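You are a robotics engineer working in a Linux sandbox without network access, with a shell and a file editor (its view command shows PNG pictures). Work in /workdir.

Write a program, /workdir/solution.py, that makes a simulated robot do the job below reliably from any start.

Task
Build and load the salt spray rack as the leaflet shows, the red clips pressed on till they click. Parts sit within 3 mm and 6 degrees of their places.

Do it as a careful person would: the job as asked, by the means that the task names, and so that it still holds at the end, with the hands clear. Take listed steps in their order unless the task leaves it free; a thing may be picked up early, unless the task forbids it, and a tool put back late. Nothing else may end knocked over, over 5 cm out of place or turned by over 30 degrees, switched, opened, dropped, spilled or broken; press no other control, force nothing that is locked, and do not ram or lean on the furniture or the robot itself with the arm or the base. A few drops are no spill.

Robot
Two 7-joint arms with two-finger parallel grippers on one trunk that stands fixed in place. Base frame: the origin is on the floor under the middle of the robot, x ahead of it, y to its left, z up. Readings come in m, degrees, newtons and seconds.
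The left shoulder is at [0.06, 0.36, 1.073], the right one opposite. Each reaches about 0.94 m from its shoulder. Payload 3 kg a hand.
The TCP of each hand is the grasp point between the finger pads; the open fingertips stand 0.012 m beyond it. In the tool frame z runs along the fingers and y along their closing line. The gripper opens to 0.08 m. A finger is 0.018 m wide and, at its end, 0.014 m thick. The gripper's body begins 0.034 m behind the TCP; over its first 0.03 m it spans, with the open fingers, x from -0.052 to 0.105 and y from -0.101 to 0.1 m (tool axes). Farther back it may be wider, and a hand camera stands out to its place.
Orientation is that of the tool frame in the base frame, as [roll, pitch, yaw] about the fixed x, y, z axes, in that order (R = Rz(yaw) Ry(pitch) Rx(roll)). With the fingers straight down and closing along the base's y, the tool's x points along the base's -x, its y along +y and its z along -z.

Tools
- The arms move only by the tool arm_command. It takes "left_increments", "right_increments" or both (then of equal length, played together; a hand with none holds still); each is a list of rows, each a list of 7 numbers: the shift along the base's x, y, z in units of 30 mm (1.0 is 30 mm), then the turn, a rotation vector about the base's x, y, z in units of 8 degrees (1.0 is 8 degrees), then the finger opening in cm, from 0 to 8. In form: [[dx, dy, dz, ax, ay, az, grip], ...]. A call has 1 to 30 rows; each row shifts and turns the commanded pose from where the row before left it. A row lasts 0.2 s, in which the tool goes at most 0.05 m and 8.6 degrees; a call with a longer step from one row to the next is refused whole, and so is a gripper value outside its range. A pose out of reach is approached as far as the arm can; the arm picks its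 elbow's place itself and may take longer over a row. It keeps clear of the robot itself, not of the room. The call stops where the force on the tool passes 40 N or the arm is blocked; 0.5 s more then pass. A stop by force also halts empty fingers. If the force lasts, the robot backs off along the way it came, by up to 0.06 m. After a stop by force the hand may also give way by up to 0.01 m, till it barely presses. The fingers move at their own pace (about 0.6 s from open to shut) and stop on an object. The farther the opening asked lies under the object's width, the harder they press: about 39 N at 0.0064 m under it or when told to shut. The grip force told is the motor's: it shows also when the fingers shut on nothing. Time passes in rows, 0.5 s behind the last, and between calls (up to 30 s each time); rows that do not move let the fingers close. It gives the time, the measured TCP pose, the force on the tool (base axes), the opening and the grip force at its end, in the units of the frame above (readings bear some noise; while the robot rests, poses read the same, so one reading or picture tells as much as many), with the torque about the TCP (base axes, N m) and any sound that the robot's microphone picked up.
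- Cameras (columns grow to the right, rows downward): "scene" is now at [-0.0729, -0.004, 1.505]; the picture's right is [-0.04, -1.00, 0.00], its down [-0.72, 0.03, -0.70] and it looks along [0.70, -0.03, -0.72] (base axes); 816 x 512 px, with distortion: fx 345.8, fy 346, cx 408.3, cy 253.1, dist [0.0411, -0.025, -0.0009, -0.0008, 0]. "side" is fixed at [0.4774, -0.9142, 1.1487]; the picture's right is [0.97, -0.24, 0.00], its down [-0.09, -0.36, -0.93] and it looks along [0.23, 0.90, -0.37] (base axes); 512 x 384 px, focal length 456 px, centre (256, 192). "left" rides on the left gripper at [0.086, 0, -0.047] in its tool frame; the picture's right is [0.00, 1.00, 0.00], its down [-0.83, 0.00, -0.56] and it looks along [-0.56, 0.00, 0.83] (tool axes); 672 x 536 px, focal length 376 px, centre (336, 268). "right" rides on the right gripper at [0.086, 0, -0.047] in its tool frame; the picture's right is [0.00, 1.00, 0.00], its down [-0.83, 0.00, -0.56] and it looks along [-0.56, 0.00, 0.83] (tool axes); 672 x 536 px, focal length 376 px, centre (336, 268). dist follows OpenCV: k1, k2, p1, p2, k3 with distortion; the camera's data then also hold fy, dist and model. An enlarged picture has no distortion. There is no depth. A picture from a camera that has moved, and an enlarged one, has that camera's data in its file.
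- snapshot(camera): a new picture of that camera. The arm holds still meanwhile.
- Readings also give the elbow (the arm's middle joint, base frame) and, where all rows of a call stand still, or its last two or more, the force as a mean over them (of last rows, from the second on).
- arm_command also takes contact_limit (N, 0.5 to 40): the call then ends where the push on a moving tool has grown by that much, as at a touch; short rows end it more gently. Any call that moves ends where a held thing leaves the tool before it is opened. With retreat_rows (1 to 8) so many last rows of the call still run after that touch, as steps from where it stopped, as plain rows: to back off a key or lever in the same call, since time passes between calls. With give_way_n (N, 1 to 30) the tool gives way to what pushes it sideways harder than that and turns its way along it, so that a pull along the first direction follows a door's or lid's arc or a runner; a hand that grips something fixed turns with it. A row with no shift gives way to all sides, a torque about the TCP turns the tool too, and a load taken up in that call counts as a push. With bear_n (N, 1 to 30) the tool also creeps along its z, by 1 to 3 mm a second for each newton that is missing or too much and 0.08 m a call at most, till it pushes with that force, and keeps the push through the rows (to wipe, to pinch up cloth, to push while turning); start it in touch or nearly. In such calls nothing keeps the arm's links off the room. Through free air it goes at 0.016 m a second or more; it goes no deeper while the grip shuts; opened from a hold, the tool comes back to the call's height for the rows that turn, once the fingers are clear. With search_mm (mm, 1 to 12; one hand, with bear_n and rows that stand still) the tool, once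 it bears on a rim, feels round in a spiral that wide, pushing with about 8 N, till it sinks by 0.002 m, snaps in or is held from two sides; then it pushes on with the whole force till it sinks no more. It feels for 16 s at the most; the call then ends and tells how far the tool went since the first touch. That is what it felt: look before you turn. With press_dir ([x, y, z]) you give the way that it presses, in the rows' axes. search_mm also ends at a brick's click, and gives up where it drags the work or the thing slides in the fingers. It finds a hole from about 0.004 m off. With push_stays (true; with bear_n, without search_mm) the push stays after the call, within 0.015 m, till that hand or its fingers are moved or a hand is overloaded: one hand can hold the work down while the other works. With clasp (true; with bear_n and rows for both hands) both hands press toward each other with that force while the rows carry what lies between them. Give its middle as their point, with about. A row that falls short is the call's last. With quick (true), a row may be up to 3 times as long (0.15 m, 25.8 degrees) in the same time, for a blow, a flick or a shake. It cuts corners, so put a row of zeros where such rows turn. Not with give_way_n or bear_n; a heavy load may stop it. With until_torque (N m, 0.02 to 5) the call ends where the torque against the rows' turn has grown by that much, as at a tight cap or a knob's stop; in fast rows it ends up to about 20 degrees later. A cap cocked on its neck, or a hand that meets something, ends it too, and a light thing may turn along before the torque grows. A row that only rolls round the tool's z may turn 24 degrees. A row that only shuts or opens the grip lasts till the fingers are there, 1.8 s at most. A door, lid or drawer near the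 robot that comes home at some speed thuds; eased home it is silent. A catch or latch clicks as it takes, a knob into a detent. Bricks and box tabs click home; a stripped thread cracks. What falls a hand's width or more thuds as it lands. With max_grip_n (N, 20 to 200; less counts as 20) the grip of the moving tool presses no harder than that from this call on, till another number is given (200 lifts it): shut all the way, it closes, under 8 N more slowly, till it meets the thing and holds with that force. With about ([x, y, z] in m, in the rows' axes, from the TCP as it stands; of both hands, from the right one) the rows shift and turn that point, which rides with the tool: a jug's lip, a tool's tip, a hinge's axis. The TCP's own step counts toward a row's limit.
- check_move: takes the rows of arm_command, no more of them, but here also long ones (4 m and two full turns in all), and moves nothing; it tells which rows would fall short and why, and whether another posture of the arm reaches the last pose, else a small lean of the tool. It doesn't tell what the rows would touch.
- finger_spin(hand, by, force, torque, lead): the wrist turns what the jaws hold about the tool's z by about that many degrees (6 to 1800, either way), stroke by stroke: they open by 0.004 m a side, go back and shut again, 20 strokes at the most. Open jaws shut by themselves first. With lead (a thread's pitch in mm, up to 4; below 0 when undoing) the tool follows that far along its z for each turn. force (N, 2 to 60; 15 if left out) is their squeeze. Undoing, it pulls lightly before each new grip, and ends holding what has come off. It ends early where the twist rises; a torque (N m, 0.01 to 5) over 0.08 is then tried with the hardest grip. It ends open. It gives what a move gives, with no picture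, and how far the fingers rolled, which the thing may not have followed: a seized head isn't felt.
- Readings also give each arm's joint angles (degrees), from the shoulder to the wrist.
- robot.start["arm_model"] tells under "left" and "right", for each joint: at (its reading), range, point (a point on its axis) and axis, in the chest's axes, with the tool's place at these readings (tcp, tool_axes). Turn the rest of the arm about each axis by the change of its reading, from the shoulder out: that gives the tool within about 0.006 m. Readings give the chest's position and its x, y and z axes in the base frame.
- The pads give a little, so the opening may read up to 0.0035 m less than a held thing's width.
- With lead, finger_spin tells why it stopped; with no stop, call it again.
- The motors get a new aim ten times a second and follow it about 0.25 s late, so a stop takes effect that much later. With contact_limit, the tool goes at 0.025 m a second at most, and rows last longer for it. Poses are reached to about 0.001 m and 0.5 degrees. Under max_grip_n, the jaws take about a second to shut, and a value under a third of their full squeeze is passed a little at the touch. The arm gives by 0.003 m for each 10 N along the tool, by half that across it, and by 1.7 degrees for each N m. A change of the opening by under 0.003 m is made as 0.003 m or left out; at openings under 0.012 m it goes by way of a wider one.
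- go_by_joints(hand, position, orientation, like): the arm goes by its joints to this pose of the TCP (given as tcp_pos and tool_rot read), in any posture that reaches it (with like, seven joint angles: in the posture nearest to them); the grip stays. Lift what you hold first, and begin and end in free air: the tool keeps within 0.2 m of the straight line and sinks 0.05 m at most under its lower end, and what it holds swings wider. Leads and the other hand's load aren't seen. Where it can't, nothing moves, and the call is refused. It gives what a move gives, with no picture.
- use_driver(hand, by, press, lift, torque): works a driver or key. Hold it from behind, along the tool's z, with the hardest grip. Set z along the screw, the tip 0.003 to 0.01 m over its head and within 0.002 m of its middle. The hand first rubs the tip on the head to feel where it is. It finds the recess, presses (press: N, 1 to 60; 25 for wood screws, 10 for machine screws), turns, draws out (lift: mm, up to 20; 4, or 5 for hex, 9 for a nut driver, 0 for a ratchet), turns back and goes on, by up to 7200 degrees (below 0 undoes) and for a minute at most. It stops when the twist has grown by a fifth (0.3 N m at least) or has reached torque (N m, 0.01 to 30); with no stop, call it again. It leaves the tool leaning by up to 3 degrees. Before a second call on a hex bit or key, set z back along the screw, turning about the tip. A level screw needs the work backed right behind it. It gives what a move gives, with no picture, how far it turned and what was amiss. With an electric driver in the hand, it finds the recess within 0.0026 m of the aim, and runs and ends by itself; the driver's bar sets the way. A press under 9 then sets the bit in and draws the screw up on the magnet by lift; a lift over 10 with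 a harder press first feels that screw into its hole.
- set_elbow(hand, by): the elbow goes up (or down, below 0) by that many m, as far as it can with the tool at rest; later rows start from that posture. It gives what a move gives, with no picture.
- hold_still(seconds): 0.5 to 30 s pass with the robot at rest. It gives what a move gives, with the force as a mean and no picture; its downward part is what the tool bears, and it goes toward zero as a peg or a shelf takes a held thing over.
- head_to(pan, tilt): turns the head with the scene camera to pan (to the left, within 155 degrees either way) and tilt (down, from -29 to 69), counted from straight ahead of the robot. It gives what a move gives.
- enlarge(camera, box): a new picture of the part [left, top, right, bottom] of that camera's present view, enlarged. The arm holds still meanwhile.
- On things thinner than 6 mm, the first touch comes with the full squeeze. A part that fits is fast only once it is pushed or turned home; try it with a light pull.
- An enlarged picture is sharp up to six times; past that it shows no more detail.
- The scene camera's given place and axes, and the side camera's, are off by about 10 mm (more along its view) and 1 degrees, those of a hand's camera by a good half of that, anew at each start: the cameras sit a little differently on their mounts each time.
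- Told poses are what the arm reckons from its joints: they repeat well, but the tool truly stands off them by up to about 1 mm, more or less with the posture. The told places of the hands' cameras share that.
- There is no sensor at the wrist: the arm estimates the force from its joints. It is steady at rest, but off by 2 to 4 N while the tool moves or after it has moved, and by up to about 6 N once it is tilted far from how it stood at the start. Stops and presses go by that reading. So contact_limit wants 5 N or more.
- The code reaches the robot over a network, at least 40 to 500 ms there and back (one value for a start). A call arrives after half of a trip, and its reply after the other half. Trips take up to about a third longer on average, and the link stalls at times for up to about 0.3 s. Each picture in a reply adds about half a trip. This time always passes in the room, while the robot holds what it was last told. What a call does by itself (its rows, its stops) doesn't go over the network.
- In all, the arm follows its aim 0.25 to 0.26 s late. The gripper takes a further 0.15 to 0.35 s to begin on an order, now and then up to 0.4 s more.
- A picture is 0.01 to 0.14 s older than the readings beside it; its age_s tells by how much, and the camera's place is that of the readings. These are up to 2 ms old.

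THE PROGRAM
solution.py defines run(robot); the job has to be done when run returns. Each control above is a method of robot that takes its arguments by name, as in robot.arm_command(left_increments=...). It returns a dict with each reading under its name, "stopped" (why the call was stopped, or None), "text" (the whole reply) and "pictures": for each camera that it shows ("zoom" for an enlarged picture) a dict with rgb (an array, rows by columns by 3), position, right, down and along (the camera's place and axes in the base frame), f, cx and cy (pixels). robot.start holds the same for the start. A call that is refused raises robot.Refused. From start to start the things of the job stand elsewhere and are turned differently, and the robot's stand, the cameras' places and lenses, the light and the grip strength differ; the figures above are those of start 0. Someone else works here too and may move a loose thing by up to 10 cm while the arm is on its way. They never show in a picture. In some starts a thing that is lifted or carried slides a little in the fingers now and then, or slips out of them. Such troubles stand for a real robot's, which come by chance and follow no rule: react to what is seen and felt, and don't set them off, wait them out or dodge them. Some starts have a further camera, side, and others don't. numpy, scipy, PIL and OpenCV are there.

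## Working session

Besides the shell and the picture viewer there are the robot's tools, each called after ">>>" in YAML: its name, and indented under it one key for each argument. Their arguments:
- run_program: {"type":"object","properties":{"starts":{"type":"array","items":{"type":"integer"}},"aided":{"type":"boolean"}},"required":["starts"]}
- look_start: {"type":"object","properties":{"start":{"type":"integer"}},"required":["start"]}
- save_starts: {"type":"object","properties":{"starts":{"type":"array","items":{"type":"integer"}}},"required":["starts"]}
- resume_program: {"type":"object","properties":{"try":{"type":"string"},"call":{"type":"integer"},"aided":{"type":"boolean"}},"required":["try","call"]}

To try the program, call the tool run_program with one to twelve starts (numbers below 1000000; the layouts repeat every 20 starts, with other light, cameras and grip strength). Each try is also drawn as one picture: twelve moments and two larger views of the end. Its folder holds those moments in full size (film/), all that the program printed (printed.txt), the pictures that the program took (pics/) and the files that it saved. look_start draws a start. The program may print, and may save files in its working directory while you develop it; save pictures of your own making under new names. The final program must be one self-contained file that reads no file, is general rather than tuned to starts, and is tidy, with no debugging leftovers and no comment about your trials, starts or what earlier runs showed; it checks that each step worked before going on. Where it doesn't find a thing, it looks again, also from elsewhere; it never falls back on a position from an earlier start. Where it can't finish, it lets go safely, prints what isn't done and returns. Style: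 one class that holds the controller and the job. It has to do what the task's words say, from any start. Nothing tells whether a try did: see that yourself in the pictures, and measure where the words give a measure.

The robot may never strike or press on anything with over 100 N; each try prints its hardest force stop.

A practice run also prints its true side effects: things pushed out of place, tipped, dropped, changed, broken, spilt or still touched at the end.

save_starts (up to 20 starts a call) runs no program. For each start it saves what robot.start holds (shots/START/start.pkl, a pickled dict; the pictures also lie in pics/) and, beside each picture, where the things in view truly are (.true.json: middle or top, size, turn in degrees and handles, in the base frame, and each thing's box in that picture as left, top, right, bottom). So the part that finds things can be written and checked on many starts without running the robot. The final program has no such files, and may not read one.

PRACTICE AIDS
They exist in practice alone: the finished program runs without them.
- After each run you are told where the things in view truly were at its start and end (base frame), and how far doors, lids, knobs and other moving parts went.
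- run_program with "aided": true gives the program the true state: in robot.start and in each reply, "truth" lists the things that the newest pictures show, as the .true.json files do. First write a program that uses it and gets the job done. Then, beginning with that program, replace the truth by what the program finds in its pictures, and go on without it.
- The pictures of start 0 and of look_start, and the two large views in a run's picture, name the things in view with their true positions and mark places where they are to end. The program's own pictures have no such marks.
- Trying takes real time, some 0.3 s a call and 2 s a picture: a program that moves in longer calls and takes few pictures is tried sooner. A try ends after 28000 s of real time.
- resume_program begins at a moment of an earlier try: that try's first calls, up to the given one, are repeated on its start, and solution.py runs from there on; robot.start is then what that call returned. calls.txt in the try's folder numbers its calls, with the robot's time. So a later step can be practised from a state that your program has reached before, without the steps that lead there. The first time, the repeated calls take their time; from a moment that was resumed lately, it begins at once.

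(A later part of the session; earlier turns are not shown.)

```bash
cd /workdir; cat src/a_geom.py src/b_shapes.py src/c_vision.py
```

```text
"""Builds and loads the salt spray rack as its leaflet shows.

Every part is known by its shape. The hand cameras find each part and measure its pose by fitting
the shape's edges to the pictures. A planner picks the hand and the grip that can take the part
from where it lies to its place; where no single grip can, it puts the part down in between.
"""
from contextlib import suppress
from itertools import chain, islice, product
from types import SimpleNamespace as Record

import cv2
import numpy as np
from scipy import ndimage
from scipy.optimize import linear_sum_assignment
from scipy.spatial import ConvexHull
from scipy.spatial.transform import Rotation

MM = 0.001
DEG = np.pi / 180
X, Y, Z = np.eye(3)
HANDS = ("left", "right")
RANDOM = np.random.default_rng(0)


# ---------------------------------------------------------------------------------------------
# Poses: 4 x 4 matrices, single or stacked
# ---------------------------------------------------------------------------------------------

def pose(at=(0, 0, 0), axes=np.eye(3)):
    at, axes = np.asarray(at, float), np.asarray(axes, float)
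    out = np.zeros(np.broadcast_shapes(at.shape[:-1], axes.shape[:-2]) + (4, 4))
    out[..., :3, :3], out[..., :3, 3], out[..., 3, 3] = axes, at, 1
    return out


def turn(axis, degrees):
    """The pose turned about an axis through the origin."""
    spin = np.asarray(axis) * np.asarray(degrees)[..., None] * DEG
    return pose(axes=Rotation.from_rotvec(spin.reshape(-1, 3)).as_matrix().reshape(*spin.shape, 3))


def inverse(a):
    back = np.swapaxes(a[..., :3, :3], -1, -2)
    return pose(-(back @ a[..., :3, 3:])[..., 0], back)


def carry(a, points):
    """Points of a pose's own frame, in the outer frame."""
    points = np.asarray(points, float)
    shift = a[..., :3, 3] if points.ndim == 1 else a[..., None, :3, 3]
    return points @ np.swapaxes(a[..., :3, :3], -1, -2) + shift


def nudged(a, step):
    """A pose shifted by step[:3] and turned about its origin by step[3:], in the outer axes."""
    return pose(a[:3, 3] + step[:3], (Rotation.from_rotvec(step[3:]) * Rotation.from_matrix(a[:3, :3])).as_matrix())


def between(a, b):
    """The step that nudges pose a into pose b."""
    spin = Rotation.from_matrix(b[..., :3, :3] @ np.swapaxes(a[..., :3, :3], -1, -2)).as_rotvec()
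    return np.concatenate([b[..., :3, 3] - a[..., :3, 3], spin], -1)


def norm(v):
    return np.linalg.norm(v, axis=-1)


def unit(v):
    return v / np.maximum(norm(v), 1e-12)[..., None]


# ---------------------------------------------------------------------------------------------
# Shapes: unions of convex pieces, given in mm
# ---------------------------------------------------------------------------------------------

def box(x, y, z):
    """Corners of a box; each side is a (low, high) pair, or one size about zero."""
    sides = [(-s / 2, s / 2) if np.isscalar(s) else s for s in (x, y, z)]
    return np.array(list(product(*sides)), float)


def lathe(profile, sides=32, at=(0, 0)):
    """Corners of a body turned about z from (radius, z) pairs."""
    a = (np.arange(sides) + 0.0) * 2 * np.pi / sides
    return np.array([(at[0] + r * c, at[1] + r * s, z) for r, z in profile
                     for c, s in zip(np.cos(a), np.sin(a))])


def outline(corners, facing):
    """A closed line drawn on a face: the rim of a hole or of a label."""
    corners = np.asarray(corners, float) * MM
    return [(a, b, facing, facing) for a, b in zip(corners, np.roll(corners, -1, 0))]


def convex_piece(corners):
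    points = np.asarray(corners, float) * MM
    hull = ConvexHull(points)
    edges = []
    for i, face in enumerate(hull.simplices):
        for k, j in enumerate(hull.neighbors[i]):
            n1, n2 = hull.equations[i, :3], hull.equations[j, :3]
            if i < j and n1 @ n2 < 0.9999:
                edges.append((*points[np.delete(face, k)], n1, n2))
    planes = np.unique(hull.equations.round(7), axis=0)
    return Record(normals=planes[:, :3], offsets=planes[:, 3], edges=edges, faces=points[hull.simplices],
                  low=points.min(0), high=points.max(0))


def depth_outside(pieces, points, reach):
    """How far points lie outside some convex pieces (below zero: inside), up to reach."""
    out = np.full(len(points), reach)
    for piece in pieces:
        near = np.flatnonzero(((points > piece.low - reach) & (points < piece.high + reach)).all(1))
        out[near] = np.minimum(out[near], (points[near] @ piece.normals.T + piece.offsets).max(1))
    return out


def edge_points(lines, pieces, step):
    """Points along those lines that are not buried in some pieces, with the faces beside them."""
    rows = []
    for a, b, n1, n2 in lines:
        count = max(1, round(norm(b - a) / (step * MM)))
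        rows += [(a + (b - a) * (i + 0.5) / count, unit(b - a), n1, n2) for i in range(count)]
    at, along, n1, n2 = np.array(rows).transpose(1, 0, 2)
    bend = (n1 * n2).sum(1)
    across = unit(n1 - bend[:, None] * n2), unit(n2 - bend[:, None] * n1)
    probes = n1 - across[1], n2 - across[0], n1 + across[1], n2 + across[0]
    bare = np.all([depth_outside(pieces, at + 0.1 * MM * p, MM) > 0 for p in probes], 0)
    return Record(at=at[bare], along=along[bare], n1=n1[bare], n2=n2[bare],
                  sharp=((bend < 0.85) | (bend > 0.99995))[bare])


def shape(solids, lines=(), step=2):
    """A shape with its convex pieces, points along its edges and points on its skin."""
    pieces = [convex_piece(s) for s in solids]
    edges = edge_points([e for p in pieces for e in p.edges] + list(lines), pieces, step)
    faces = np.concatenate([p.faces for p in pieces])
    area = norm(np.cross(faces[:, 1] - faces[:, 0], faces[:, 2] - faces[:, 0])) / 2
    random = np.random.default_rng(0)
    chosen = random.choice(len(faces), 600, p=area / area.sum())
    skin = np.einsum("nk,nkd->nd", random.dirichlet((1, 1, 1), len(chosen)), faces[chosen])
    skin = skin[depth_outside(pieces, skin, MM) > -0.01 * MM]
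    corners = np.concatenate(solids) * MM
    return Record(pieces=pieces, edges=edges, skin=skin, corners=corners[ConvexHull(corners).vertices],
                  low=corners.min(0), high=corners.max(0), step=step * MM)


def assembly(things, frame):
    """Some things as one rigid shape in a frame, as far as a fit needs it."""
    pieces, edges = [], []
    for thing in things:
        where, own = inverse(frame) @ thing.pose, thing.shape.edges
        for piece in thing.shape.pieces:
            corners, normals = carry(where, piece.faces.reshape(-1, 3)), piece.normals @ where[:3, :3].T
            pieces.append(Record(normals=normals, offsets=piece.offsets - normals @ where[:3, 3],
                                 low=corners.min(0), high=corners.max(0)))
        edges.append([carry(where, own.at), *(a @ where[:3, :3].T for a in (own.along, own.n1, own.n2)), own.sharp])
    at, along, n1, n2, sharp = map(np.concatenate, zip(*edges))
    return Record(pieces=pieces, edges=Record(at=at, along=along, n1=n1, n2=n2, sharp=sharp))


def lowest(form, where):
    return carry(where, form.corners)[..., 2].min(-1)


def middle_of(thing):
    return carry(thing.pose, (thing.shape.low + thing.shape.high) / 2)


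def gaps(points, things, reach):
    """How far each point stays from the nearest of some things, up to reach."""
    flat = points.reshape(-1, 3)
    out = np.full(len(flat), reach)
    for thing in things:
        ends = carry(thing.pose, thing.shape.corners)
        near = np.flatnonzero(((flat > ends.min(0) - reach) & (flat < ends.max(0) + reach)).all(1))
        if len(near):
            local = carry(inverse(thing.pose), flat[near])
            out[near] = np.minimum(out[near], depth_outside(thing.shape.pieces, local, reach))
    return out.reshape(points.shape[:-1])


def hidden(points, eye, things, grow):
    """Which points have one of the things, grown a little, between them and the eye."""
    out = np.zeros(len(points), bool)
    for thing in things:
        back = inverse(thing.pose)
        local, origin = carry(back, points), carry(back, eye)
        rays = unit(local - origin)
        for piece in thing.shape.pieces:
            middle = (piece.low + piece.high) / 2 - origin
            radius = norm(piece.high - piece.low) / 2 + 2 * abs(grow)
            near = np.flatnonzero(~out & (middle @ middle - (rays @ middle) ** 2 < radius ** 2))
            if len(near):
                a = local[near] @ piece.normals.T + piece.offsets - grow
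                b = piece.normals @ origin + piece.offsets - grow
                t = a / np.where(a == b, 1e-12, a - b)
                enter, leave = np.where(a >= b, t, 0).max(1), np.where(a < b, t, 1).min(1)
                out[near] = enter < leave
    return out


# ---------------------------------------------------------------------------------------------
# The things of the job. Each part's origin is its lowest point on its axis when it is in place.
# ---------------------------------------------------------------------------------------------

def socket(length, width, depth, wall, lead, where):
    """The four walls of a slot that runs along x; their tops slope down to both sides."""
    section = [(0, -8), (0, depth), (lead, depth + lead), (wall - lead, depth + lead), (wall, depth), (wall, -8)]
    walls = []
    for s in (-1, 1):
        walls.append([(e * (length / 2 + wall), s * (width / 2 + d), z) for d, z in section for e in (-1, 1)])
        walls.append([(s * (length / 2 + d), e * (width / 2 + lead), z) for d, z in section for e in (-1, 1)])
    return [carry(where, np.array(w) * MM) / MM for w in walls]


def flat_rectangle(x, y, z):
    return [(x[0], y[0], z), (x[1], y[0], z), (x[1], y[1], z), (x[0], y[1], z)]


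def at_mm(x, y, z):
    return pose(np.array([x, y, z]) * MM)


PLATE = 14
CHEEK_SEATS = [at_mm(28, y, PLATE) for y in (85, -85)]
PANEL_SLOT = at_mm(-70, -55, PLATE) @ turn(Y, 20) @ at_mm(0, 0, 4)
PANEL_SEAT = PANEL_SLOT @ at_mm(-0.15, 0, 0) @ turn(Y, 1.5)
COLLECTOR_SEAT = at_mm(-60, 70, PLATE)
NOTCH, HOLE_PITCH = 26, 50

BASE = shape([box(180, 230, (0, PLATE)), lathe([(20.5, PLATE), (20.5, PLATE + 15)], at=(-60, 70))]
             + [w for seat in CHEEK_SEATS for w in socket(90.8, 8.8, 15, 7.2, 2, seat)]
             + socket(50.8, 2.6, 15, 4.6, 1.3, PANEL_SLOT @ turn(Z, 90)),
             outline(lathe([(16.5, PLATE + 15)], at=(-60, 70)), Z)
             + [line for y in (-50, 0, 50)
                for line in outline(flat_rectangle((-32, -20), (y - 20, y + 20), PLATE + 1), Z)], step=4)

FRAME_BOARD = shape([box(260, 220, (0, 8))]
                    + [box((-117, -13), (y - 11, y + 11), (8, 21)) for y in (20, 85)]
                    + [box((x - 5, x + 5), (-100, -30), (8, 22)) for x in (-100, -40)]
                    + [box((22, 126), (y - 5, y + 5), (8, 18)) for y in (-55, 55)], step=4)

HOLDERS = [(x, y) for x in (-95, -35) for y in (-70, 0, 70)] + [(90, 0)]
SPECIMEN_BOARD = shape([box(260, 220, (0, 8)), box((28, 42), (-100, -36), (8, 24))]
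                       + [lathe([(14, 8), (14, 32)], 20, at) for at in HOLDERS],
                       [line for at in HOLDERS for line in outline(lathe([(6.2, 32)], 12, at), Z)], step=4)


def upright_slab(section, thickness):
    return np.array([(x, y, z) for x, z in section for y in (-thickness / 2, thickness / 2)])


CHEEK = shape([box(90, 8, (0, 63)),
               upright_slab([(-17.5, 0), (17.5, 0), (17.5, 73), (15.5, 75), (-15.5, 75), (-17.5, 73)], 8)]
              + [upright_slab([(34.5 * s, 0), (45 * s, 0), (45 * s, 75), (36.5 * s, 75), (34.5 * s, 73)], 8)
                 for s in (-1, 1)])

BAR = shape([box(26, 160, (0, 12)), box(16, 200, (0, 12)), box(26, (90, 100), (0, 12)), box(26, (-100, -90), (0, 12))],
            [line for y in (-HOLE_PITCH, 0, HOLE_PITCH) for z, facing in ((12, Z), (0, -Z))
             for line in outline(lathe([(6.7, z)], 18, (0, y)), facing)])

CLIP = shape([box(85.6, 15.6, (9.2, 19.8)), box(22, (4.3, 7.8), (0, 10)), box(22, (-7.8, -4.3), (0, 10))], step=1.5)

BOLT = shape([lathe([(4.8, 0), (5.7, 1.3), (5.7, 46)], 24), lathe([(10.39, 45), (10.39, 51.6), (9.4, 52.5)], 6)],
             step=1.5)

PANEL = shape([box(2, 50, (0, 70))])

COLLECTOR = shape([lathe([(16, 0), (16, 60)])], outline(lathe([(12.4, 60)]), Z))

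FUNNEL = shape([lathe([(5, 0), (5, 26)], 24), lathe([(5, 25), (28, 53), (28, 63)])], outline(lathe([(26.5, 63)]), Z))

LEAFLET = shape([carry(turn(Y, 30), box((0, 4), 420, (3, 302))), box((0, 195), 420, (0, 3))], step=10)
TUB = shape([box(300, y, (0, 76)) for y in ((104, 108), (-108, -104))]
            + [box(x, 216, (0, 76)) for x in ((146, 150), (-150, -146))]
            + [lathe([(90, 70), (40, 140)], 16)], step=10)
RAG = shape([lathe([(85, 0), (75, 35), (40, 65)], 16)], step=10)

# The gripper in its tool frame. A finger is given for a shut gripper, on the side of +y.
FINGER = shape([box(18, (0, 14.5), (-6, 12)),
                np.r_[box(18, (8, 16), (-6, -6)), box(21, (11, 27), (-36, -21))]], step=4)
PALM = shape([box(43, 205, (-105, -34)), box((-52, -20), 36, (-84, -42)), box((72, 112), 32, (-86, -45)),
              np.r_[box((20, 20), 12, (-98, -84)), box((80, 80), 12, (-78, -64))],
              lathe([(46, -295), (46, -100)], 12), box(110, 175, (-148, -105))], step=10)
CAMERA = at_mm(85.8, 0, -47.5) @ turn(Y, -34.2) @ turn(Z, 90)
DOWN = turn(Y, 180)

# Edges of the wide open fingers' pads, which a hand's camera sees in every picture.
PAD_LINES = [((8.7, 0, -5), (8.7, 0, -0.5)), ((8.7, 1, -6), (8.7, 8.4, -6)), ((8.7, 9.4, -5), (8.7, 9.4, 7)),
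             ((7.7, 1.5, 10), (7.7, 12, 10)), ((-8.7, 1, -6), (-8.7, 7.5, -6)), ((8.7, 14.5, -5), (8.7, 14.5, 7)),
             ((-8.7, 0, -5), (-8.7, 0, -0.5)), ((7.7, 8.5, -6), (-7.7, 8.5, -6))]
OPEN_PADS = Record(pieces=[], edges=edge_points(
    [(*(np.add(ends, 40 * Y) * (1, side, 1) * MM), X, X) for ends in PAD_LINES for side in (-1, 1)], [], 1))


def finger_poses(opening):
    return [turn(Z, a) @ pose(Y * opening / 2) for a in (0, 180)]


# ---------------------------------------------------------------------------------------------
# Pictures: fitting the edges of a shape
# ---------------------------------------------------------------------------------------------

def make_view(picture, lens):
    """A picture with its camera's pose and the strength of its edges in every direction."""
    axes = np.array([picture["right"], picture["down"], picture["along"]]).T
    told = pose(picture["position"], Rotation.from_matrix(axes).as_matrix())
    rgb = cv2.GaussianBlur(picture["rgb"].astype(np.float32), (0, 0), 1.0)
    light = np.log(rgb + 40)
    gx, gy = (cv2.Sobel(light, cv2.CV_32F, *d, scale=1 / 8) for d in ((1, 0), (0, 1)))
    slant = np.dstack([(gx * gx - gy * gy).sum(2), 2 * (gx * gy).sum(2)])
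    noise = np.sqrt(np.percentile(norm(slant[::3, ::3]), 40))
    return Record(rgb=rgb.round().astype(np.uint8), slant=slant, faint=max(0.008, 3 * noise), fingers=[],
                  told=told, lens=lens, sway=Record(pose=np.eye(4)), camera=told @ lens.pose, f=picture["f"],
                  centre=np.array([picture["cx"], picture["cy"]]) - 0.5, size=np.array(rgb.shape[1::-1]))


def project(view, points):
    """Pixels and depths of points."""
    local = (points - view.camera[:3, 3]) @ view.camera[:3, :3]
    depth = np.maximum(local[..., 2], 0.01)
    return local[..., :2] / depth[..., None] * view.f + view.centre, depth


def in_frame(view, pixels, border=3):
    return ((pixels > border) & (pixels < view.size - 1 - border)).all(-1)


def sample(image, pixels):
    """Values of an image at a two-dimensional array of pixels; zero outside."""
    return cv2.remap(image, pixels.astype(np.float32), None, cv2.INTER_LINEAR)


def pick(image, pixels):
    """Values of an image at any array of pixels; zero outside."""
    flat = pixels.reshape(-1, 2)
    values = sample(image, np.resize(flat, (len(flat) // 2000 + 1, 2000, 2)))
    return values.reshape(-1, *image.shape[2:])[:len(flat)].reshape(pixels.shape[:-1] + image.shape[2:])


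def seen_edges(view, form, where, others=()):
    """The points on the edges of a shape that a view shows, with their normals in the picture."""
    edges, eye = form.edges, view.camera[:3, 3]
    sight = unit(carry(inverse(where), eye) - edges.at)
    c1, c2 = (sight * edges.n1).sum(1), (sight * edges.n2).sum(1)
    rim = c1 * c2 < 0
    keep = np.flatnonzero((rim | edges.sharp & (np.maximum(c1, c2) > 0.15))
                          & (np.abs((sight * edges.along).sum(1)) < 0.95))
    points = carry(where, edges.at[keep])
    show = in_frame(view, project(view, points)[0])
    show &= ~hidden(points, eye, [Record(shape=form, pose=where)], -0.03 * MM)
    show &= ~hidden(points, eye, others, 0.3 * MM) & ~hidden(points, eye, view.fingers, 1.2 * MM)
    keep, points = keep[show], points[show]
    pixels, depth = project(view, points)
    along = unit(project(view, points + 0.1 * MM * edges.along[keep] @ where[:3, :3].T)[0] - pixels)
    return Record(at=edges.at[keep], pixels=pixels, normal=along[:, ::-1] * (1, -1),
                  scale=view.f / depth, rim=rim[keep])


def find_edges(view, seen, reach):
    """For each point, the strongest edges across it within reach: offsets in pixels, and trust."""
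    span = int(np.clip(reach * seen.scale.mean(), 4, 90))
    steps = np.arange(-span, span + 1)
    nx, ny = seen.normal.T[:, :, None]
    line = seen.pixels[:, None] + steps[:, None] * seen.normal[:, None]
    side = (seen.normal[:, ::-1] * (1, -1))[:, None]
    slant = np.mean([sample(view.slant, line + k * side) for k in (-2, 0, 2)], 0)
    power = np.sqrt(np.maximum(slant[..., 0] * (nx * nx - ny * ny) + slant[..., 1] * 2 * nx * ny, 0))
    before, here, after = power[:, :-2], power[:, 1:-1], power[:, 2:]
    peaks = np.where((here >= before) & (here > after) & (here > view.faint), here, 0)
    best = np.argsort(-peaks, 1)[:, :5]
    before, here, after, peaks = (np.take_along_axis(a, best, 1) for a in (before, here, after, peaks))
    offsets = steps[1:-1][best] + (after - before) / np.maximum(4 * here - 2 * before - 2 * after, 1e-9)
    return np.where(peaks > 0, offsets, 1e3), peaks / (peaks + 4 * view.faint)


def edge_terms(view, seen, found, where, blur):
    """Residuals of a shape's edge points, their weights, and how they follow a shift of the points."""
    offsets, trust = found
    points = carry(where, seen.at)
    pixels, depth = project(view, points)
    misses = offsets - ((pixels - seen.pixels) * seen.normal).sum(1)[:, None]
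    sigma = np.maximum(blur * seen.scale, 0.8)
    votes = trust * np.exp(-0.5 * (misses / sigma[:, None]) ** 2)
    best = votes.argmax(1)[:, None]
    miss, vote = (np.take_along_axis(a, best, 1)[:, 0] for a in (misses, votes))
    pull = np.c_[seen.normal * view.f, -((pixels - view.centre) * seen.normal).sum(1)] / depth[:, None]
    return points, miss, vote / (votes.sum(1) + 0.15) / sigma ** 2, pull @ view.camera[:3, :3].T


def fit(views, form, start, reach, others=(), slack=None, about=None):
    """The pose near start at which a shape's edges best meet those of the views.

    slack holds the expected errors of start, as a shift and a turn in the frame about, or in its
    own. Returns the pose and the share of the visible edges that the pictures confirm."""
    slack = np.repeat([2 * reach, 0.3], 3) if slack is None else np.asarray(slack)
    about, lever = start if about is None else about, np.eye(6)
    lever[:3, 3:] = np.cross(np.eye(3), start[:3, 3] - about[:3, 3])
    hold = np.kron(np.eye(2), about[:3, :3].T) @ lever / slack[:, None]
    where = start
    while True:
        looks = [(v, seen_edges(v, form, where, others)) for v in views]
        looks = [(v, s, find_edges(v, s, reach)) for v, s in looks if len(s.at) > 5]
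        if not looks:
            return start, 0.0
        for blur in reach * np.array([0.6, 0.5, 0.4, 0.3, 0.25]):
            matrix, vector = hold.T @ hold, hold.T @ hold @ between(where, start)
            for view, seen, found in looks:
                points, miss, weight, pull = edge_terms(view, seen, found, where, blur)
                slope = np.c_[pull, np.cross(points - where[:3, 3], pull)]
                weight = weight * min(1, 40 / len(weight))
                matrix += slope.T @ (slope * weight[:, None])
                vector += slope.T @ (miss * weight)
            where = nudged(where, np.linalg.solve(matrix, vector))
        if reach < 1.5 * MM:
            return where, support(views, form, where, others)
        reach *= 0.55


def support(views, form, where, others=()):
    """The share of a shape's visible edges that have an edge of the picture right beside them."""
    hits, count = 0, 0
    for view in views:
        seen = seen_edges(view, form, where, others)
        if len(seen.at) > 5:
            offsets, _ = find_edges(view, seen, 1.5 * MM)
            weight = np.where(seen.rim, 1, 0.4)
            hits += weight @ (np.abs(offsets).min(1) < np.maximum(0.7 * MM * seen.scale, 1.2))
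            count += weight.sum()
    return hits / (count + 10)


def adjust(views, things, reaches, pad_views=()):
    """Moves some level things, the cameras on their mounts and each single view a little,
    till the things' edges meet those of the views and the pads' edges those of the pad views."""
    pads = Record(shape=OPEN_PADS, pose=np.eye(4))
    pairs = [(v, t, [o for o in things if o is not t]) for v, t in product(views, things)
             if norm(v.told[:3, 3] - t.pose[:3, 3]) < 0.6] + [(v, pads, []) for v in pad_views]
    unknowns = {id(t): (t, t.pose, (0.05, 0.05, 0.01, 1e-4, 1e-4, 0.3)) for t in things}
    for view in views:
        unknowns[id(view.lens)] = view.lens, np.eye(4), np.repeat([6 * MM, 0.7 * DEG], 3)
        unknowns[id(view.sway)] = view.sway, np.eye(4), np.repeat([0.6 * MM, 0.1 * DEG], 3)
    slots = {key: 6 * i + np.arange(6) for i, key in enumerate(unknowns)}
    hold = np.concatenate([slack for _, _, slack in unknowns.values()]) ** -2
    for reach in np.array(reaches) * MM:
        looks = [(v, t, seen_edges(v, t.shape, t.pose, others)) for v, t, others in pairs]
        looks = [(v, t, s, find_edges(v, s, reach)) for v, t, s in looks if len(s.at) > 5]
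        for blur in reach * np.array([0.6, 0.45, 0.35, 0.25]):
            matrix = np.diag(hold)
            vector = hold * np.concatenate([between(u.pose, start) for u, start, _ in unknowns.values()])
            for view, thing, seen, found in looks:
                points, miss, weight, pull = edge_terms(view, seen, found, thing.pose, blur / (4 if thing is pads else 1))
                by_thing = np.c_[pull, np.cross(points - thing.pose[:3, 3], pull)]
                by_camera = -np.c_[pull @ view.told[:3, :3], np.cross(points - view.camera[:3, 3], pull) @ view.told[:3, :3]]
                moved = [(u, s) for u, s in ((thing, by_thing), (view.lens, by_camera), (view.sway, by_camera)) if id(u) in slots]
                columns, slope = np.concatenate([slots[id(u)] for u, _ in moved]), np.hstack([s for _, s in moved])
                weight = weight * min(1, 40 / len(weight))
                matrix[np.ix_(columns, columns)] += slope.T @ (slope * weight[:, None])
                vector[columns] += slope.T @ (miss * weight)
            for (unknown, _, _), step in zip(unknowns.values(), np.linalg.solve(matrix, vector).reshape(-1, 6)):
                unknown.pose = nudged(unknown.pose, step)
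            for view in [*views, *pad_views]:
                view.camera = view.told @ view.lens.pose @ view.sway.pose


def pad_view(views):
    """What one camera's views with the fingers wide open have in common, in the tool's frame.
    Shifts the camera on its mount to where the pads fit it best."""
    lens = views[0].lens
    view = Record(**{**vars(views[0]), "slant": np.median([v.slant for v in views], 0), "fingers": [],
                     "told": CAMERA, "camera": CAMERA @ lens.pose, "sway": Record(pose=np.eye(4))})
    seen = seen_edges(view, OPEN_PADS, np.eye(4))
    shifts = np.mgrid[-5:5:0.4, -3:3:0.3, -6:6:0.4].reshape(3, -1).T * MM
    nx, ny = seen.normal[::2].T
    slant = pick(view.slant, project(view, seen.at[::2] - shifts[:, None])[0])
    power = np.sqrt(np.maximum(slant[..., 0] * (nx * nx - ny * ny) + slant[..., 1] * 2 * nx * ny, 0))
    lens.pose = pose(shifts[(power / (power + 0.05)).mean(1).argmax()] @ CAMERA[:3, :3]) @ lens.pose
    for each in [view, *views]:
        each.camera = each.told @ lens.pose @ each.sway.pose
    return view
```

```bash
cd /workdir; cat src/d_arm.py src/e_relief.py src/f_search.py src/g_kinds.py
```

```text
# ---------------------------------------------------------------------------------------------
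# The arms' joints
# ---------------------------------------------------------------------------------------------

def make_arm(model, chest):
    axes = unit(np.array(model["axis"]) @ chest[:3, :3].T)
    tool = chest @ pose(model["tcp"], Rotation.from_matrix(np.array(model["tool_axes"]).T).as_matrix())
    low, high = np.array(model["range"]).T * DEG
    return Record(axes=axes, points=carry(chest, model["point"]), tool=tool, low=low, high=high,
                  at=np.array(model["at"]) * DEG, twist_sign=-np.sign(axes[6] @ tool[:3, 2]))


def forward(arm, joints):
    """Tool poses, and the points and axes of the joints, for a stack of joint angles."""
    spin, shift = np.tile(np.eye(3), (len(joints), 1, 1)), np.zeros((len(joints), 3))
    points, axes = [], []
    for axis, point, angle in zip(arm.axes, arm.points, (joints - arm.at).T[:, :, None, None]):
        points.append(spin @ point + shift)
        axes.append(spin @ axis)
        k = np.cross(np.eye(3), axis)
        spin = spin @ (np.eye(3) + np.sin(angle) * k + (1 - np.cos(angle)) * (k @ k))
        shift = points[-1] - spin @ point
    return pose(shift, spin) @ arm.tool, np.stack(points, 1), np.stack(axes, 1)


def solve_arm(arm, tools):
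    """Joint angles with the elbow up for a stack of tool poses, and how strained each posture is
    (infinite where the pose is out of reach)."""
    easy = np.array([0, 25, 0, 100, 0, 55, 0]) * DEG
    care = np.array([0, 0, 0.5, 0, 0.15, 0, 0])
    middle = (arm.low[6] + arm.high[6]) / 2
    joints = np.tile(easy, (len(tools), 1))
    joints[:, 6] = arm.twist_sign * lean_and_twist(tools)[1]
    low = np.r_[arm.low[:3], 27 * DEG, arm.low[4:6], -99]
    high = np.r_[arm.high[:6], 99]
    for i in range(16):
        now, points, axes = forward(arm, joints)
        error = between(now, tools) * [1, 1, 1, 0.3, 0.3, 0.3]
        slope = np.concatenate([np.cross(axes, now[:, None, :3, 3] - points), 0.3 * axes], 2)
        drift = care * (easy - joints) * (i < 11)
        square = np.swapaxes(slope, 1, 2) @ slope + np.eye(6) * (0.002 if i < 5 else 0.0001)
        rest = error - np.einsum("nj,njk->nk", drift, slope)
        step = drift + (slope @ np.linalg.solve(square, rest[..., None]))[..., 0]
        joints = np.clip(joints + step / np.maximum(1, np.abs(step).max(1) / 0.5)[:, None], low, high)
    joints[:, 6] = (joints[:, 6] - middle + np.pi) % (2 * np.pi) + middle - np.pi
    room = np.minimum(joints - arm.low, arm.high - joints) / DEG
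    elbow, wrist = joints[:, 3] / DEG, joints[:, 5] / DEG
    strain = (np.maximum(0, 30 - room.min(1)) / 15) ** 2 + (np.maximum(0, 60 - elbow) / 15) ** 2 \
        + (np.maximum(0, wrist - 110) / 20) ** 2 + (joints[:, 2] / DEG / 40) ** 2 + (joints[:, 4] / DEG / 70) ** 2
    return joints, np.where((norm(error) < MM) & (room.min(1) > 6) & (elbow > 33) & (wrist < 150), strain, np.inf)


def lean_and_twist(tools):
    """A tool's orientation as a turn about the vertical, followed by a lean from straight down."""
    fingers = tools[..., :3, 2]
    lean = unit(np.cross(-Z, fingers)) * np.arccos(np.clip(-fingers[..., 2:], -1, 1))
    level = Rotation.from_rotvec(-lean).as_matrix() @ tools[..., :3, :3]
    return lean, np.arctan2(-level[..., 1, 0], -level[..., 0, 0])


def tool_pose(at, lean, twist):
    return pose(at, Rotation.from_rotvec(lean).as_matrix()) @ turn(Z, twist / DEG) @ DOWN


# ---------------------------------------------------------------------------------------------
# Room to move: the bench as a map of heights, in cells of 1 mm
# ---------------------------------------------------------------------------------------------

MAP_CORNER, MAP_SIZE = np.array([0.3, -0.8]), np.array([1000, 1600])


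def height_map(things, bench):
    heights = np.full(MAP_SIZE, bench, np.float32)
    for thing in things:
        for piece in thing.shape.pieces:
            ends = (carry(thing.pose, piece.faces.reshape(-1, 3))[:, :2] - MAP_CORNER) / MM
            low, high = np.clip([ends.min(0), ends.max(0) + 2], 0, MAP_SIZE).astype(int)
            x, y = np.ix_(*(MAP_CORNER[k] + np.arange(low[k], high[k]) * MM for k in (0, 1)))
            normals = piece.normals @ thing.pose[:3, :3].T
            top, bottom = np.inf, -np.inf
            for (a, b, c), offset in zip(normals, piece.offsets - normals @ thing.pose[:3, 3]):
                z = -(a * x + b * y + offset) / (c if abs(c) > 1e-6 else 1e-6)
                top, bottom = (np.minimum(top, z), bottom) if c >= -1e-6 else (top, np.maximum(bottom, z))
            patch = heights[low[0]:high[0], low[1]:high[1]]
            np.maximum(patch, np.where(top >= bottom, top, bench), out=patch, casting="unsafe")
    return heights


def widened(heights, mm):
    """The map with everything on it grown sideways."""
    corner = round(mm * 0.29)
    square, diamond = 2 * (mm - 2 * corner) + 1, cv2.getStructuringElement(cv2.MORPH_CROSS, (3, 3))
    heights = cv2.dilate(heights, np.ones((square, square), np.uint8))
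    return cv2.dilate(heights, diamond, iterations=2 * corner) if corner else heights


def ground(heights, points):
    cells = np.clip(np.rint((points[..., :2] - MAP_CORNER) / MM).astype(int), 0, MAP_SIZE - 1)
    return heights[cells[..., 0], cells[..., 1]]


def headroom(heights, points):
    """How far each set of points could sink before it meets something."""
    return (points[..., 2] - ground(heights, points)).min(-1)


def sparse(points, spacing):
    """One of the points from each cube of a grid."""
    return points[np.unique(np.rint(points / spacing), axis=0, return_index=True)[1]]


FINGER_POINTS = np.r_[box(18, (0, 14.5), (12, -6)) * MM, sparse(FINGER.edges.at, 6 * MM)]
PALM_POINTS = np.r_[PALM.corners, sparse(np.r_[PALM.edges.at, PALM.skin], 22 * MM)]
JOINT_POINTS = lathe([(60, 0), (48, -36), (25, -55)], 10) * MM


def finger_points(openings):
    points = FINGER_POINTS + np.multiply.outer(openings, Y / 2)[..., None, :]
    return np.concatenate([points, points * (1, -1, 1)], -2)


def wrist_points(arm, joints):
    """Points on the underside of the wrist and of the forearm next to it."""
    points = forward(arm, joints)[1]
    middles = np.stack([points[:, 5], 0.75 * points[:, 5] + 0.25 * points[:, 3]], 1)
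    return (middles[:, :, None] + JOINT_POINTS).reshape(len(joints), 2 * len(JOINT_POINTS), 3)


# ---------------------------------------------------------------------------------------------
# Searching pictures for a thing whose pose is not known
# ---------------------------------------------------------------------------------------------

# Hue and its leeway in degrees, then the ranges of strength and of lightness against the grey base.
COLOURS = dict(red=(-8, 25, (0.3, 9), (-9, 9)), orange=(-48, 17, (0.6, 9), (-9, 9)),
               yellow=(-80, 13, (0.45, 9), (-9, 9)), wood=(-56, 22, (0.2, 0.6), (-9, 9)),
               blue=(128, 40, (0.15, 9), (-9, 9)), green=(-148, 35, (0.18, 9), (-9, 9)),
               grey=(0, 999, (-1, 0.17), (-0.6, 9)), white=(0, 999, (-1, 0.19), (0.2, 9)),
               black=(0, 999, (-1, 0.33), (-9, -0.5)), cream=(-45, 35, (0.02, 0.22), (-0.5, 9)),
               mirror=(-56, 130, (-1, 0.6), (-1.1, 9)))
LEVEL = np.array([1, 1, 0, 0, 0, 1])


def tint(view, colour):
    """How well each pixel of a view shows a colour, from 0 to 1."""
    r, g, b = (np.log(view.rgb.astype(np.float32) + 12) - np.log(view.lens.grey + 12).astype(np.float32)).transpose(2, 0, 1)
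    hue, leeway, strength, lightness = COLOURS[colour]
    off = np.abs((np.arctan2(b - g, r - g) / DEG - hue + 180) % 360 - 180)
    s, light = np.hypot(r - g, b - g), np.maximum(np.maximum(r, g), b)
    margins = (leeway - off) / 8, (s - strength[0]) / 0.08, (strength[1] - s) / 0.08, \
        (light - lightness[0]) / 0.2, (lightness[1] - light) / 0.2
    return np.clip(np.min(margins, 0) + 0.5, 0, 1).astype(np.float32)


def cover(view, things, grow):
    """The pixels in which a view shows some things, grown by a few."""
    mask = np.zeros(view.rgb.shape[:2], np.uint8)
    for thing in things:
        for piece in thing.shape.pieces:
            pixels = project(view, carry(thing.pose, piece.faces.reshape(-1, 3)))[0]
            cv2.fillConvexPoly(mask, cv2.convexHull(np.rint(pixels).astype(np.int32)), 1)
    return cv2.dilate(mask, np.ones((2 * grow + 1,) * 2, np.uint8))


def without(view, things):
    """A view with the edges of some known things wiped out."""
    mask = np.zeros(view.rgb.shape[:2], np.uint8)
    for thing in things:
        seen = seen_edges(view, thing.shape, thing.pose, [t for t in things if t is not thing])
        half = seen.normal[:, ::-1] * (1, -1) * (thing.shape.step / 2 * seen.scale)[:, None]
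        cv2.polylines(mask, np.rint(np.stack([seen.pixels - half, seen.pixels + half], 1)).astype(np.int32), False, 1, 4)
    return Record(**{**vars(view), "slant": view.slant * (1 - mask)[..., None]})


def clues(view, colour, known, blur):
    """What a view shows beside some known things: a colour, the run of its edges, their nearness."""
    lines = view.slant / (norm(view.slant)[..., None] + (2.5 * view.faint) ** 2)
    near = cv2.dilate(norm(lines), np.ones((8 * blur + 3,) * 2, np.uint8))
    layers = np.dstack([tint(view, colour), 1.6 * blur * cv2.GaussianBlur(lines, (0, 0), 1.5 * blur), near])
    free = 1 - (cover(view, view.fingers, 10) | cover(view, known, 1)).astype(np.float32)
    return Record(view=view, layers=layers * free[..., None], free=free)


def likeness(evidence, form, poses):
    """How well each of many poses of a shape agrees with the views in its colour and in its edges."""
    edges = form.edges
    some = np.random.default_rng(0).permutation(len(edges.at))[:260]
    at, along, n1, n2, sharp = (a[some] for a in (edges.at, edges.along, edges.n1, edges.n2, edges.sharp))
    points, ahead, skin = carry(poses, at), carry(poses, at + 0.1 * MM * along), carry(poses, form.skin[:40])
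    sums = np.zeros((4, len(poses)))
    for clue in evidence:
        pixels = project(clue.view, skin)[0]
        sums[:2] += pick(clue.layers, pixels)[..., 0].sum(1), pick(clue.free, pixels).sum(1)
        eye = carry(inverse(poses), clue.view.camera[:3, 3])
        c1, c2 = eye @ n1.T - (at * n1).sum(1), eye @ n2.T - (at * n2).sum(1)
        shown = np.nonzero((c1 * c2 < 0) | sharp & (np.minimum(c1, c2) > 0))
        pixels = project(clue.view, points[shown])[0]
        dx, dy = unit(project(clue.view, ahead[shown])[0] - pixels).T
        weight, seen = np.where(c1[shown] * c2[shown] < 0, 1, 0.4), pick(clue.layers, pixels)
        agree = np.minimum(seen[:, 1] * (dy * dy - dx * dx) - seen[:, 2] * 2 * dx * dy, 1.2)
        sums[2:] += [np.bincount(shown[0], weight * a, len(poses)) for a in (agree, pick(clue.free, pixels))]
    return sums[0] / (sums[1] + 20), sums[2] / (sums[3] + 20)


def heat_map(evidence, grid):
    """How well the views agree on the colour, with edges near, at the points of a grid."""
    votes, voters = 0, 0
    for clue in evidence:
        pixels = project(clue.view, grid)[0]
        votes += pick(clue.layers[..., 0] * clue.layers[..., 3], pixels)
        voters += pick(clue.free, pixels)
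    return ndimage.gaussian_filter((votes / (voters + 0.7)) ** 4, 0.7)


def best_guess(evidence, kind, spot, bench):
    """The likeliest pose of a kind of thing that takes in a spot, bred from random ones."""
    form, count = kind.shape, 1200
    free = LEVEL if kind.fixture else np.ones(6)
    size, middle = norm(form.high - form.low), (form.high + form.low) / 2
    flips = pose(middle) @ (turn(Z, [90, 180, 270]) if kind.fixture else turn(np.eye(3), 180)) @ pose(-middle)
    lean = RANDOM.normal(0, 20, count) * (RANDOM.random(count) < 0.3) * free[3]
    poses = turn(Z, RANDOM.uniform(0, 360, count)) @ turn(X, lean) @ turn(Z, RANDOM.uniform(0, 360, count)) \
        @ kind.rests[RANDOM.integers(len(kind.rests), size=count)]
    inside = form.skin[RANDOM.integers(len(form.skin), size=count)]
    poses = pose(spot + RANDOM.normal(0, 3 * MM, (count, 3))) @ poses @ pose(-inside)
    height = lowest(form, poses) - bench
    poses[:, 2, 3] += np.clip(height, 0, 0.1 * free[2]) * (RANDOM.random(count) < 0.7) - height
    for spread in (0.12, 0.08, 0.06, 0.04, 0.03, 0.02, 0.01):
        best = poses[np.argsort(-np.add(*likeness(evidence, form, poses)))[:20]]
        steps = RANDOM.normal(0, spread, (200, 6)) * free * np.r_[0.3 * (form.high - form.low) + 0.3 * size, 2, 2, 2]
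        steps *= RANDOM.random((200, 6)) < 0.45
        moves = pose(middle + steps[:, :3], Rotation.from_rotvec(steps[:, 3:]).as_matrix()) @ pose(-middle)
        poses = np.concatenate([best, np.repeat(best, 10, 0) @ moves, *(best[:6, None] @ flips)])
        poses[:, 2, 3] += np.maximum(0, bench - lowest(form, poses))
    return poses[np.add(*likeness(evidence, form, poses)).argmax()]


def standing_guesses(evidence, form, grid):
    """The likeliest of the places of a grid for a round thing that stands upright."""
    heat = sum(heat_map(evidence, grid + share * form.high[2] * Z) for share in (0.5, 0.95))
    spots = grid.reshape(-1, 3)[np.argsort(-heat.ravel())[:1500]]
    scores = np.add(*likeness(evidence, form, pose(spots)))
    for _ in range(4):
        best = spots[scores.argmax()]
        scores[norm(spots - best) < 0.015] = -1
        yield pose(best)


def levelled(kind, where):
    """A part's pose, tipped into the nearest of the ways it can lie, on the same ground."""
    ups = (kind.rests[:, None] @ kind.twins)[..., 2, :3].reshape(-1, 3) @ where[:3, :3].T
    up, middle = ups[ups[:, 2].argmax()], carry(where, (kind.shape.low + kind.shape.high) / 2)
    tipped = pose(middle) @ turn(unit(np.cross(up, Z)), np.arccos(min(up[2], 1)) / DEG) @ pose(-middle) @ where
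    return pose(Z * (lowest(kind.shape, where) - lowest(kind.shape, tipped))) @ tipped


def polish(views, kind, guess, others):
    """Fits a part from a guess, and from the poses that it is easily mistaken for. Returns the
    best pose and its support."""
    first = fit(views, kind.shape, guess, 3 * MM, others)
    starts = [levelled(kind, first[0]), *(first[0] @ other for other in kind.lookalikes)]
    fits = [first] + [fit(views, kind.shape, s, 3 * MM, others) for s in starts if norm(between(s, first[0])) > 0.004]
    return max(fits, key=lambda f: f[1] + 0.02 * f[0][2, 2])


def settled(kind, where, heights):
    """A part's pose, put exactly flat on the ground under it if it nearly lies so."""
    flat = levelled(kind, where)
    points = carry(flat, kind.shape.edges.at)
    flat[2, 3] -= headroom(heights, points[points[:, 2] < points[:, 2].min() + 0.5 * MM])
    apart = norm(carry(flat, kind.shape.corners) - carry(where, kind.shape.corners)).max()
    return flat if apart < 2.5 * MM else where


# ---------------------------------------------------------------------------------------------
# Kinds of things: how they look, how they can lie, how they can be held, and where they belong
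# ---------------------------------------------------------------------------------------------

PAD = pose(3 * MM * Z)
UPRIGHT = np.eye(4)[None]
GENTLE_GRIP, FULL_GRIP = 20, 200
HEAD_WIDTH = 18


def pinches(closing, toward, width, spots, leans, cost=0, opening=np.inf):
    """Grips that close along one axis of a part and come from another, leaning by some degrees.
    The pads' foremost corner gets to one of the spots. Each is a tool pose, a width, a cost and,
    where only one will do, an opening."""
    square = pose(axes=np.array([np.cross(closing, toward), closing, toward]).T)
    return [(pose((np.array(spot) - toward * 9 * (np.cos(lean * DEG) + abs(np.sin(lean * DEG)))) * MM)
             @ square @ turn(Y, lean) @ inverse(PAD), width * MM, cost, opening * MM)
            for spot in spots for lean in leans]


def askew(grips, height, angle, cost):
    """Some grips across a rim at a height, with the closing line out of the rim's plane."""
    return [(at_mm(0, 0, height) @ turn(X, side * angle) @ at_mm(0, 0, -height) @ tool, width, cost, opening)
            for tool, width, _, opening in grips for side in (-1, 1)]


def half_turns(height):
    return np.r_[UPRIGHT, at_mm(0, 0, height / 2) @ turn(np.eye(3), 180) @ at_mm(0, 0, -height / 2)]


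def fixture(name, form, colour, sure, blocks_view=True):
    """A thing that stays where it is. sure: the likeness from which on a find is not in doubt."""
    return Record(name=name, shape=form, colour=colour, count=1, rests=UPRIGHT, fixture=True, sure=sure,
                  blocks_view=blocks_view)


def part(name, form, colour, count, twins, grips, rests, depth, host=None, drop=1.5, squeeze=FULL_GRIP,
         gives=(0,), lookalikes=(), perches=()):
    """twins: the turns that leave it looking the same. rests: the ways it can lie, each with the
    cost of putting it down so. depth: how far it goes into its seat. host: the kind of part that
    the seat is in. drop: how far it may slide down there by itself. squeeze: the hardest grip it
    takes. gives: by how many degrees the closing line may slope, as the part yields to the grip.
    lookalikes: poses that it is easily mistaken for. perches: poses in which it can hang over its seat."""
    tools, widths, costs, openings = map(np.array, zip(*grips))
    return Record(name=name, shape=form, colour=colour, count=count, fixture=False, blocks_view=True,
                  twins=twins, grips=Record(tools=tools, widths=widths, costs=costs, openings=openings),
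                  rests=np.array([r for r, _ in rests]), rest_costs=[c for _, c in rests],
                  depth=depth * MM, host=host, drop=drop * MM, squeeze=squeeze,
                  gives=np.array(gives), lookalikes=lookalikes, perches=perches)


def bolt(finish, colour):
    on_shank = [grip for x, y, _ in np.swapaxes(turn(Z, range(0, 60, 10))[:, :3, :3], 1, 2)
                for grip in pinches(y, x, 11.8, [4.5 * x + 29 * Z], range(-60, 61, 10), 2)]
    return part(finish + " bolt", BOLT, colour, 2, turn(Z, np.arange(0, 360, 60)),
                pinches(Y, -Z, HEAD_WIDTH, [(0, 0, 42)], range(-50, 51, 5)) + on_shank,
                [(np.eye(4), 6), (turn(X, 86), 1), (turn(X, 180), np.inf)], 45, BARS, drop=34)


TENS = range(-60, 61, 10)
YIELDS = [0, -4, 4, -8, 8, -12, 12]
TWOFOLD, ROUND = turn(Z, [0, 180]), turn(Z, np.arange(0, 360, 15))

RACK_BASE = fixture("base", BASE, "grey", 1, blocks_view=False)
BOARDS = [fixture("specimen board", SPECIMEN_BOARD, "wood", 1.33, blocks_view=False),
          fixture("frame board", FRAME_BOARD, "wood", 1.13, blocks_view=False)]
CLUTTER = [fixture("leaflet", LEAFLET, "cream", 1.26), fixture("tub", TUB, "cream", 1.03),
           fixture("rag", RAG, "yellow", 0.9)]

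CHEEKS = part("cheek", CHEEK, "blue", 2, TWOFOLD,
              pinches(Y, -Z, 8, [(0, 0, 46)], TENS) + pinches(Y, -Z, 8, [(-30, 0, 40), (30, 0, 40)], TENS, 1)
              + [grip for s in (-1, 1) for grip in
                 pinches(s * X, Y, 35, [(0, 3.3, 72)], s * np.array([-45, -30, 40, 50, 60]), 4, 38)
                 + pinches(s * X, Y, 35, [(0, 3.3, 73.6)], s * np.array([0, 30]), 4, 38)
                 + pinches(s * Z, Y, 75, [(0, 3.3, 37.5)], range(-45, 46, 15), 2, 80)],
              [(np.eye(4), 3), (turn(X, 90), 0)], 17, lookalikes=[at_mm(0, 0, 6), at_mm(0, 0, -6)])
BARS = part("bar", BAR, "white", 2, half_turns(12),
            [grip for y in (0, -25, 25, -45, 45, -68, 68, -94, 94)
             for grip in pinches(X, -Z, 26, [(0, y, 1.5)], range(-50, 51, 10), (y / 45) ** 2 + 8 * (abs(y) > 80))],
            [(np.eye(4), 0), (turn(Y, 90), np.inf)], 12, CHEEKS, drop=5,
            gives=YIELDS + [-18, 18, -24, 24, -30, 30],
            lookalikes=[at_mm(0, y, 0) for y in (-20, -10, 10, 20)],
            perches=[at_mm(0, 0, 12), *(at_mm(0, 0, 6) @ turn(X, [-4, 4]))])
CLIPS = part("clip", CLIP, "red", 2, TWOFOLD,
             pinches(Y, -Z, 15.6, [(0, 0, 4)], range(-60, 61, 5))
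             + pinches(Y, -Z, 15.6, [(-8, 0, 4), (8, 0, 4)], (-45, -40, 40, 45), 0.5)
             + pinches(Y, -Z, 15.6, [(-27, 0, 10.5), (27, 0, 10.5)], TENS, 5)
             + pinches(Y, Z, 15.6, [(x, 0, 18.3) for x in (-27, 0, 27)], TENS)
             + pinches(Y, Z, 15.6, [(0, 0, 12), (0, 0, 7)], (-20, 0, 20), 2)
             + [grip for closing in (Z, -Z) for y, cost in ((6.3, 0), (1, 2))
                for grip in pinches(closing, Y, 10.6, [(-27, y, 14.5), (27, y, 14.5)], TENS, cost)],
             [(np.eye(4), 1), (turn(X, 90), 0), (turn(X, 180), 0), (turn(Y, 90), 2)], 9.2, CHEEKS, gives=YIELDS)
ZINC, YELLOW, BLACK = bolt("zinc", "grey"), bolt("yellow", "yellow"), bolt("black", "black")
PANELS = part("panel", PANEL, "mirror", 1, half_turns(70), pinches(Y, -Z, 50, [(0, 0, 47)], TENS)
              + [grip for s in (-1, 1) for grip in pinches(s * Y, X, 50, [(0.3, 0, 45)], range(-20, 21, 5), 8)],
              [(np.eye(4), np.inf), (turn(Y, 90), 0)], 16.3, squeeze=GENTLE_GRIP)
COLLECTORS = part("collector", COLLECTOR, "cream", 1, ROUND, pinches(Y, -Z, 32, [(0, 0, 37)], range(-130, 131, 10)),
                  [(np.eye(4), 0), (turn(X, 90), 4)], 15, squeeze=GENTLE_GRIP, lookalikes=[half_turns(60)[1]])
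FUNNELS = part("funnel", FUNNEL, "orange", 1, ROUND, pinches(Y, -Z, 56, [(0, 0, 47)], range(-130, 131, 10))
               + askew(pinches(Y, X, 56, [(9, 0, 57)], TENS), 57, 25, 6) + pinches(Y, X, 10, [(3.5, 0, 12)], TENS, 4),
               [(np.eye(4), 4), (turn(X, 67), 2), (turn(X, 180), np.inf)], 34.7, COLLECTORS, squeeze=GENTLE_GRIP,
               gives=(0, -5, 5))
FRAME_PARTS = [CHEEKS, BARS, CLIPS]
PARTS = FRAME_PARTS + [FUNNELS, PANELS, COLLECTORS, YELLOW, BLACK, ZINC]

# The leaflet's steps: for each, the kinds of part and their seats on the base.
BAR_SEATS = [at_mm(28 + x, 0, PLATE + 63) for x in (NOTCH, -NOTCH)]
STEPS = [[(CHEEKS, seat) for seat in CHEEK_SEATS[::-1]],
         [(BARS, seat) for seat in BAR_SEATS],
         [(CLIPS, seat @ at_mm(0, 0, 75 - 9.2)) for seat in CHEEK_SEATS[::-1]],
         [(kind, seat @ at_mm(0, y * HOLE_PITCH, 12 - 45))
          for seat in BAR_SEATS for kind, y in ((ZINC, 1), (YELLOW, 0), (BLACK, -1))],
         [(PANELS, PANEL_SEAT)],
         [(COLLECTORS, COLLECTOR_SEAT)],
         [(FUNNELS, COLLECTOR_SEAT @ at_mm(0, 0, 60 - 34.7))]]

# Where the boards keep their parts.
HOMES = [(CHEEKS, FRAME_BOARD, at_mm(-65, y, 8)) for y in (20, 85)] + [(PANELS, SPECIMEN_BOARD, at_mm(35, -68, 8))]
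```

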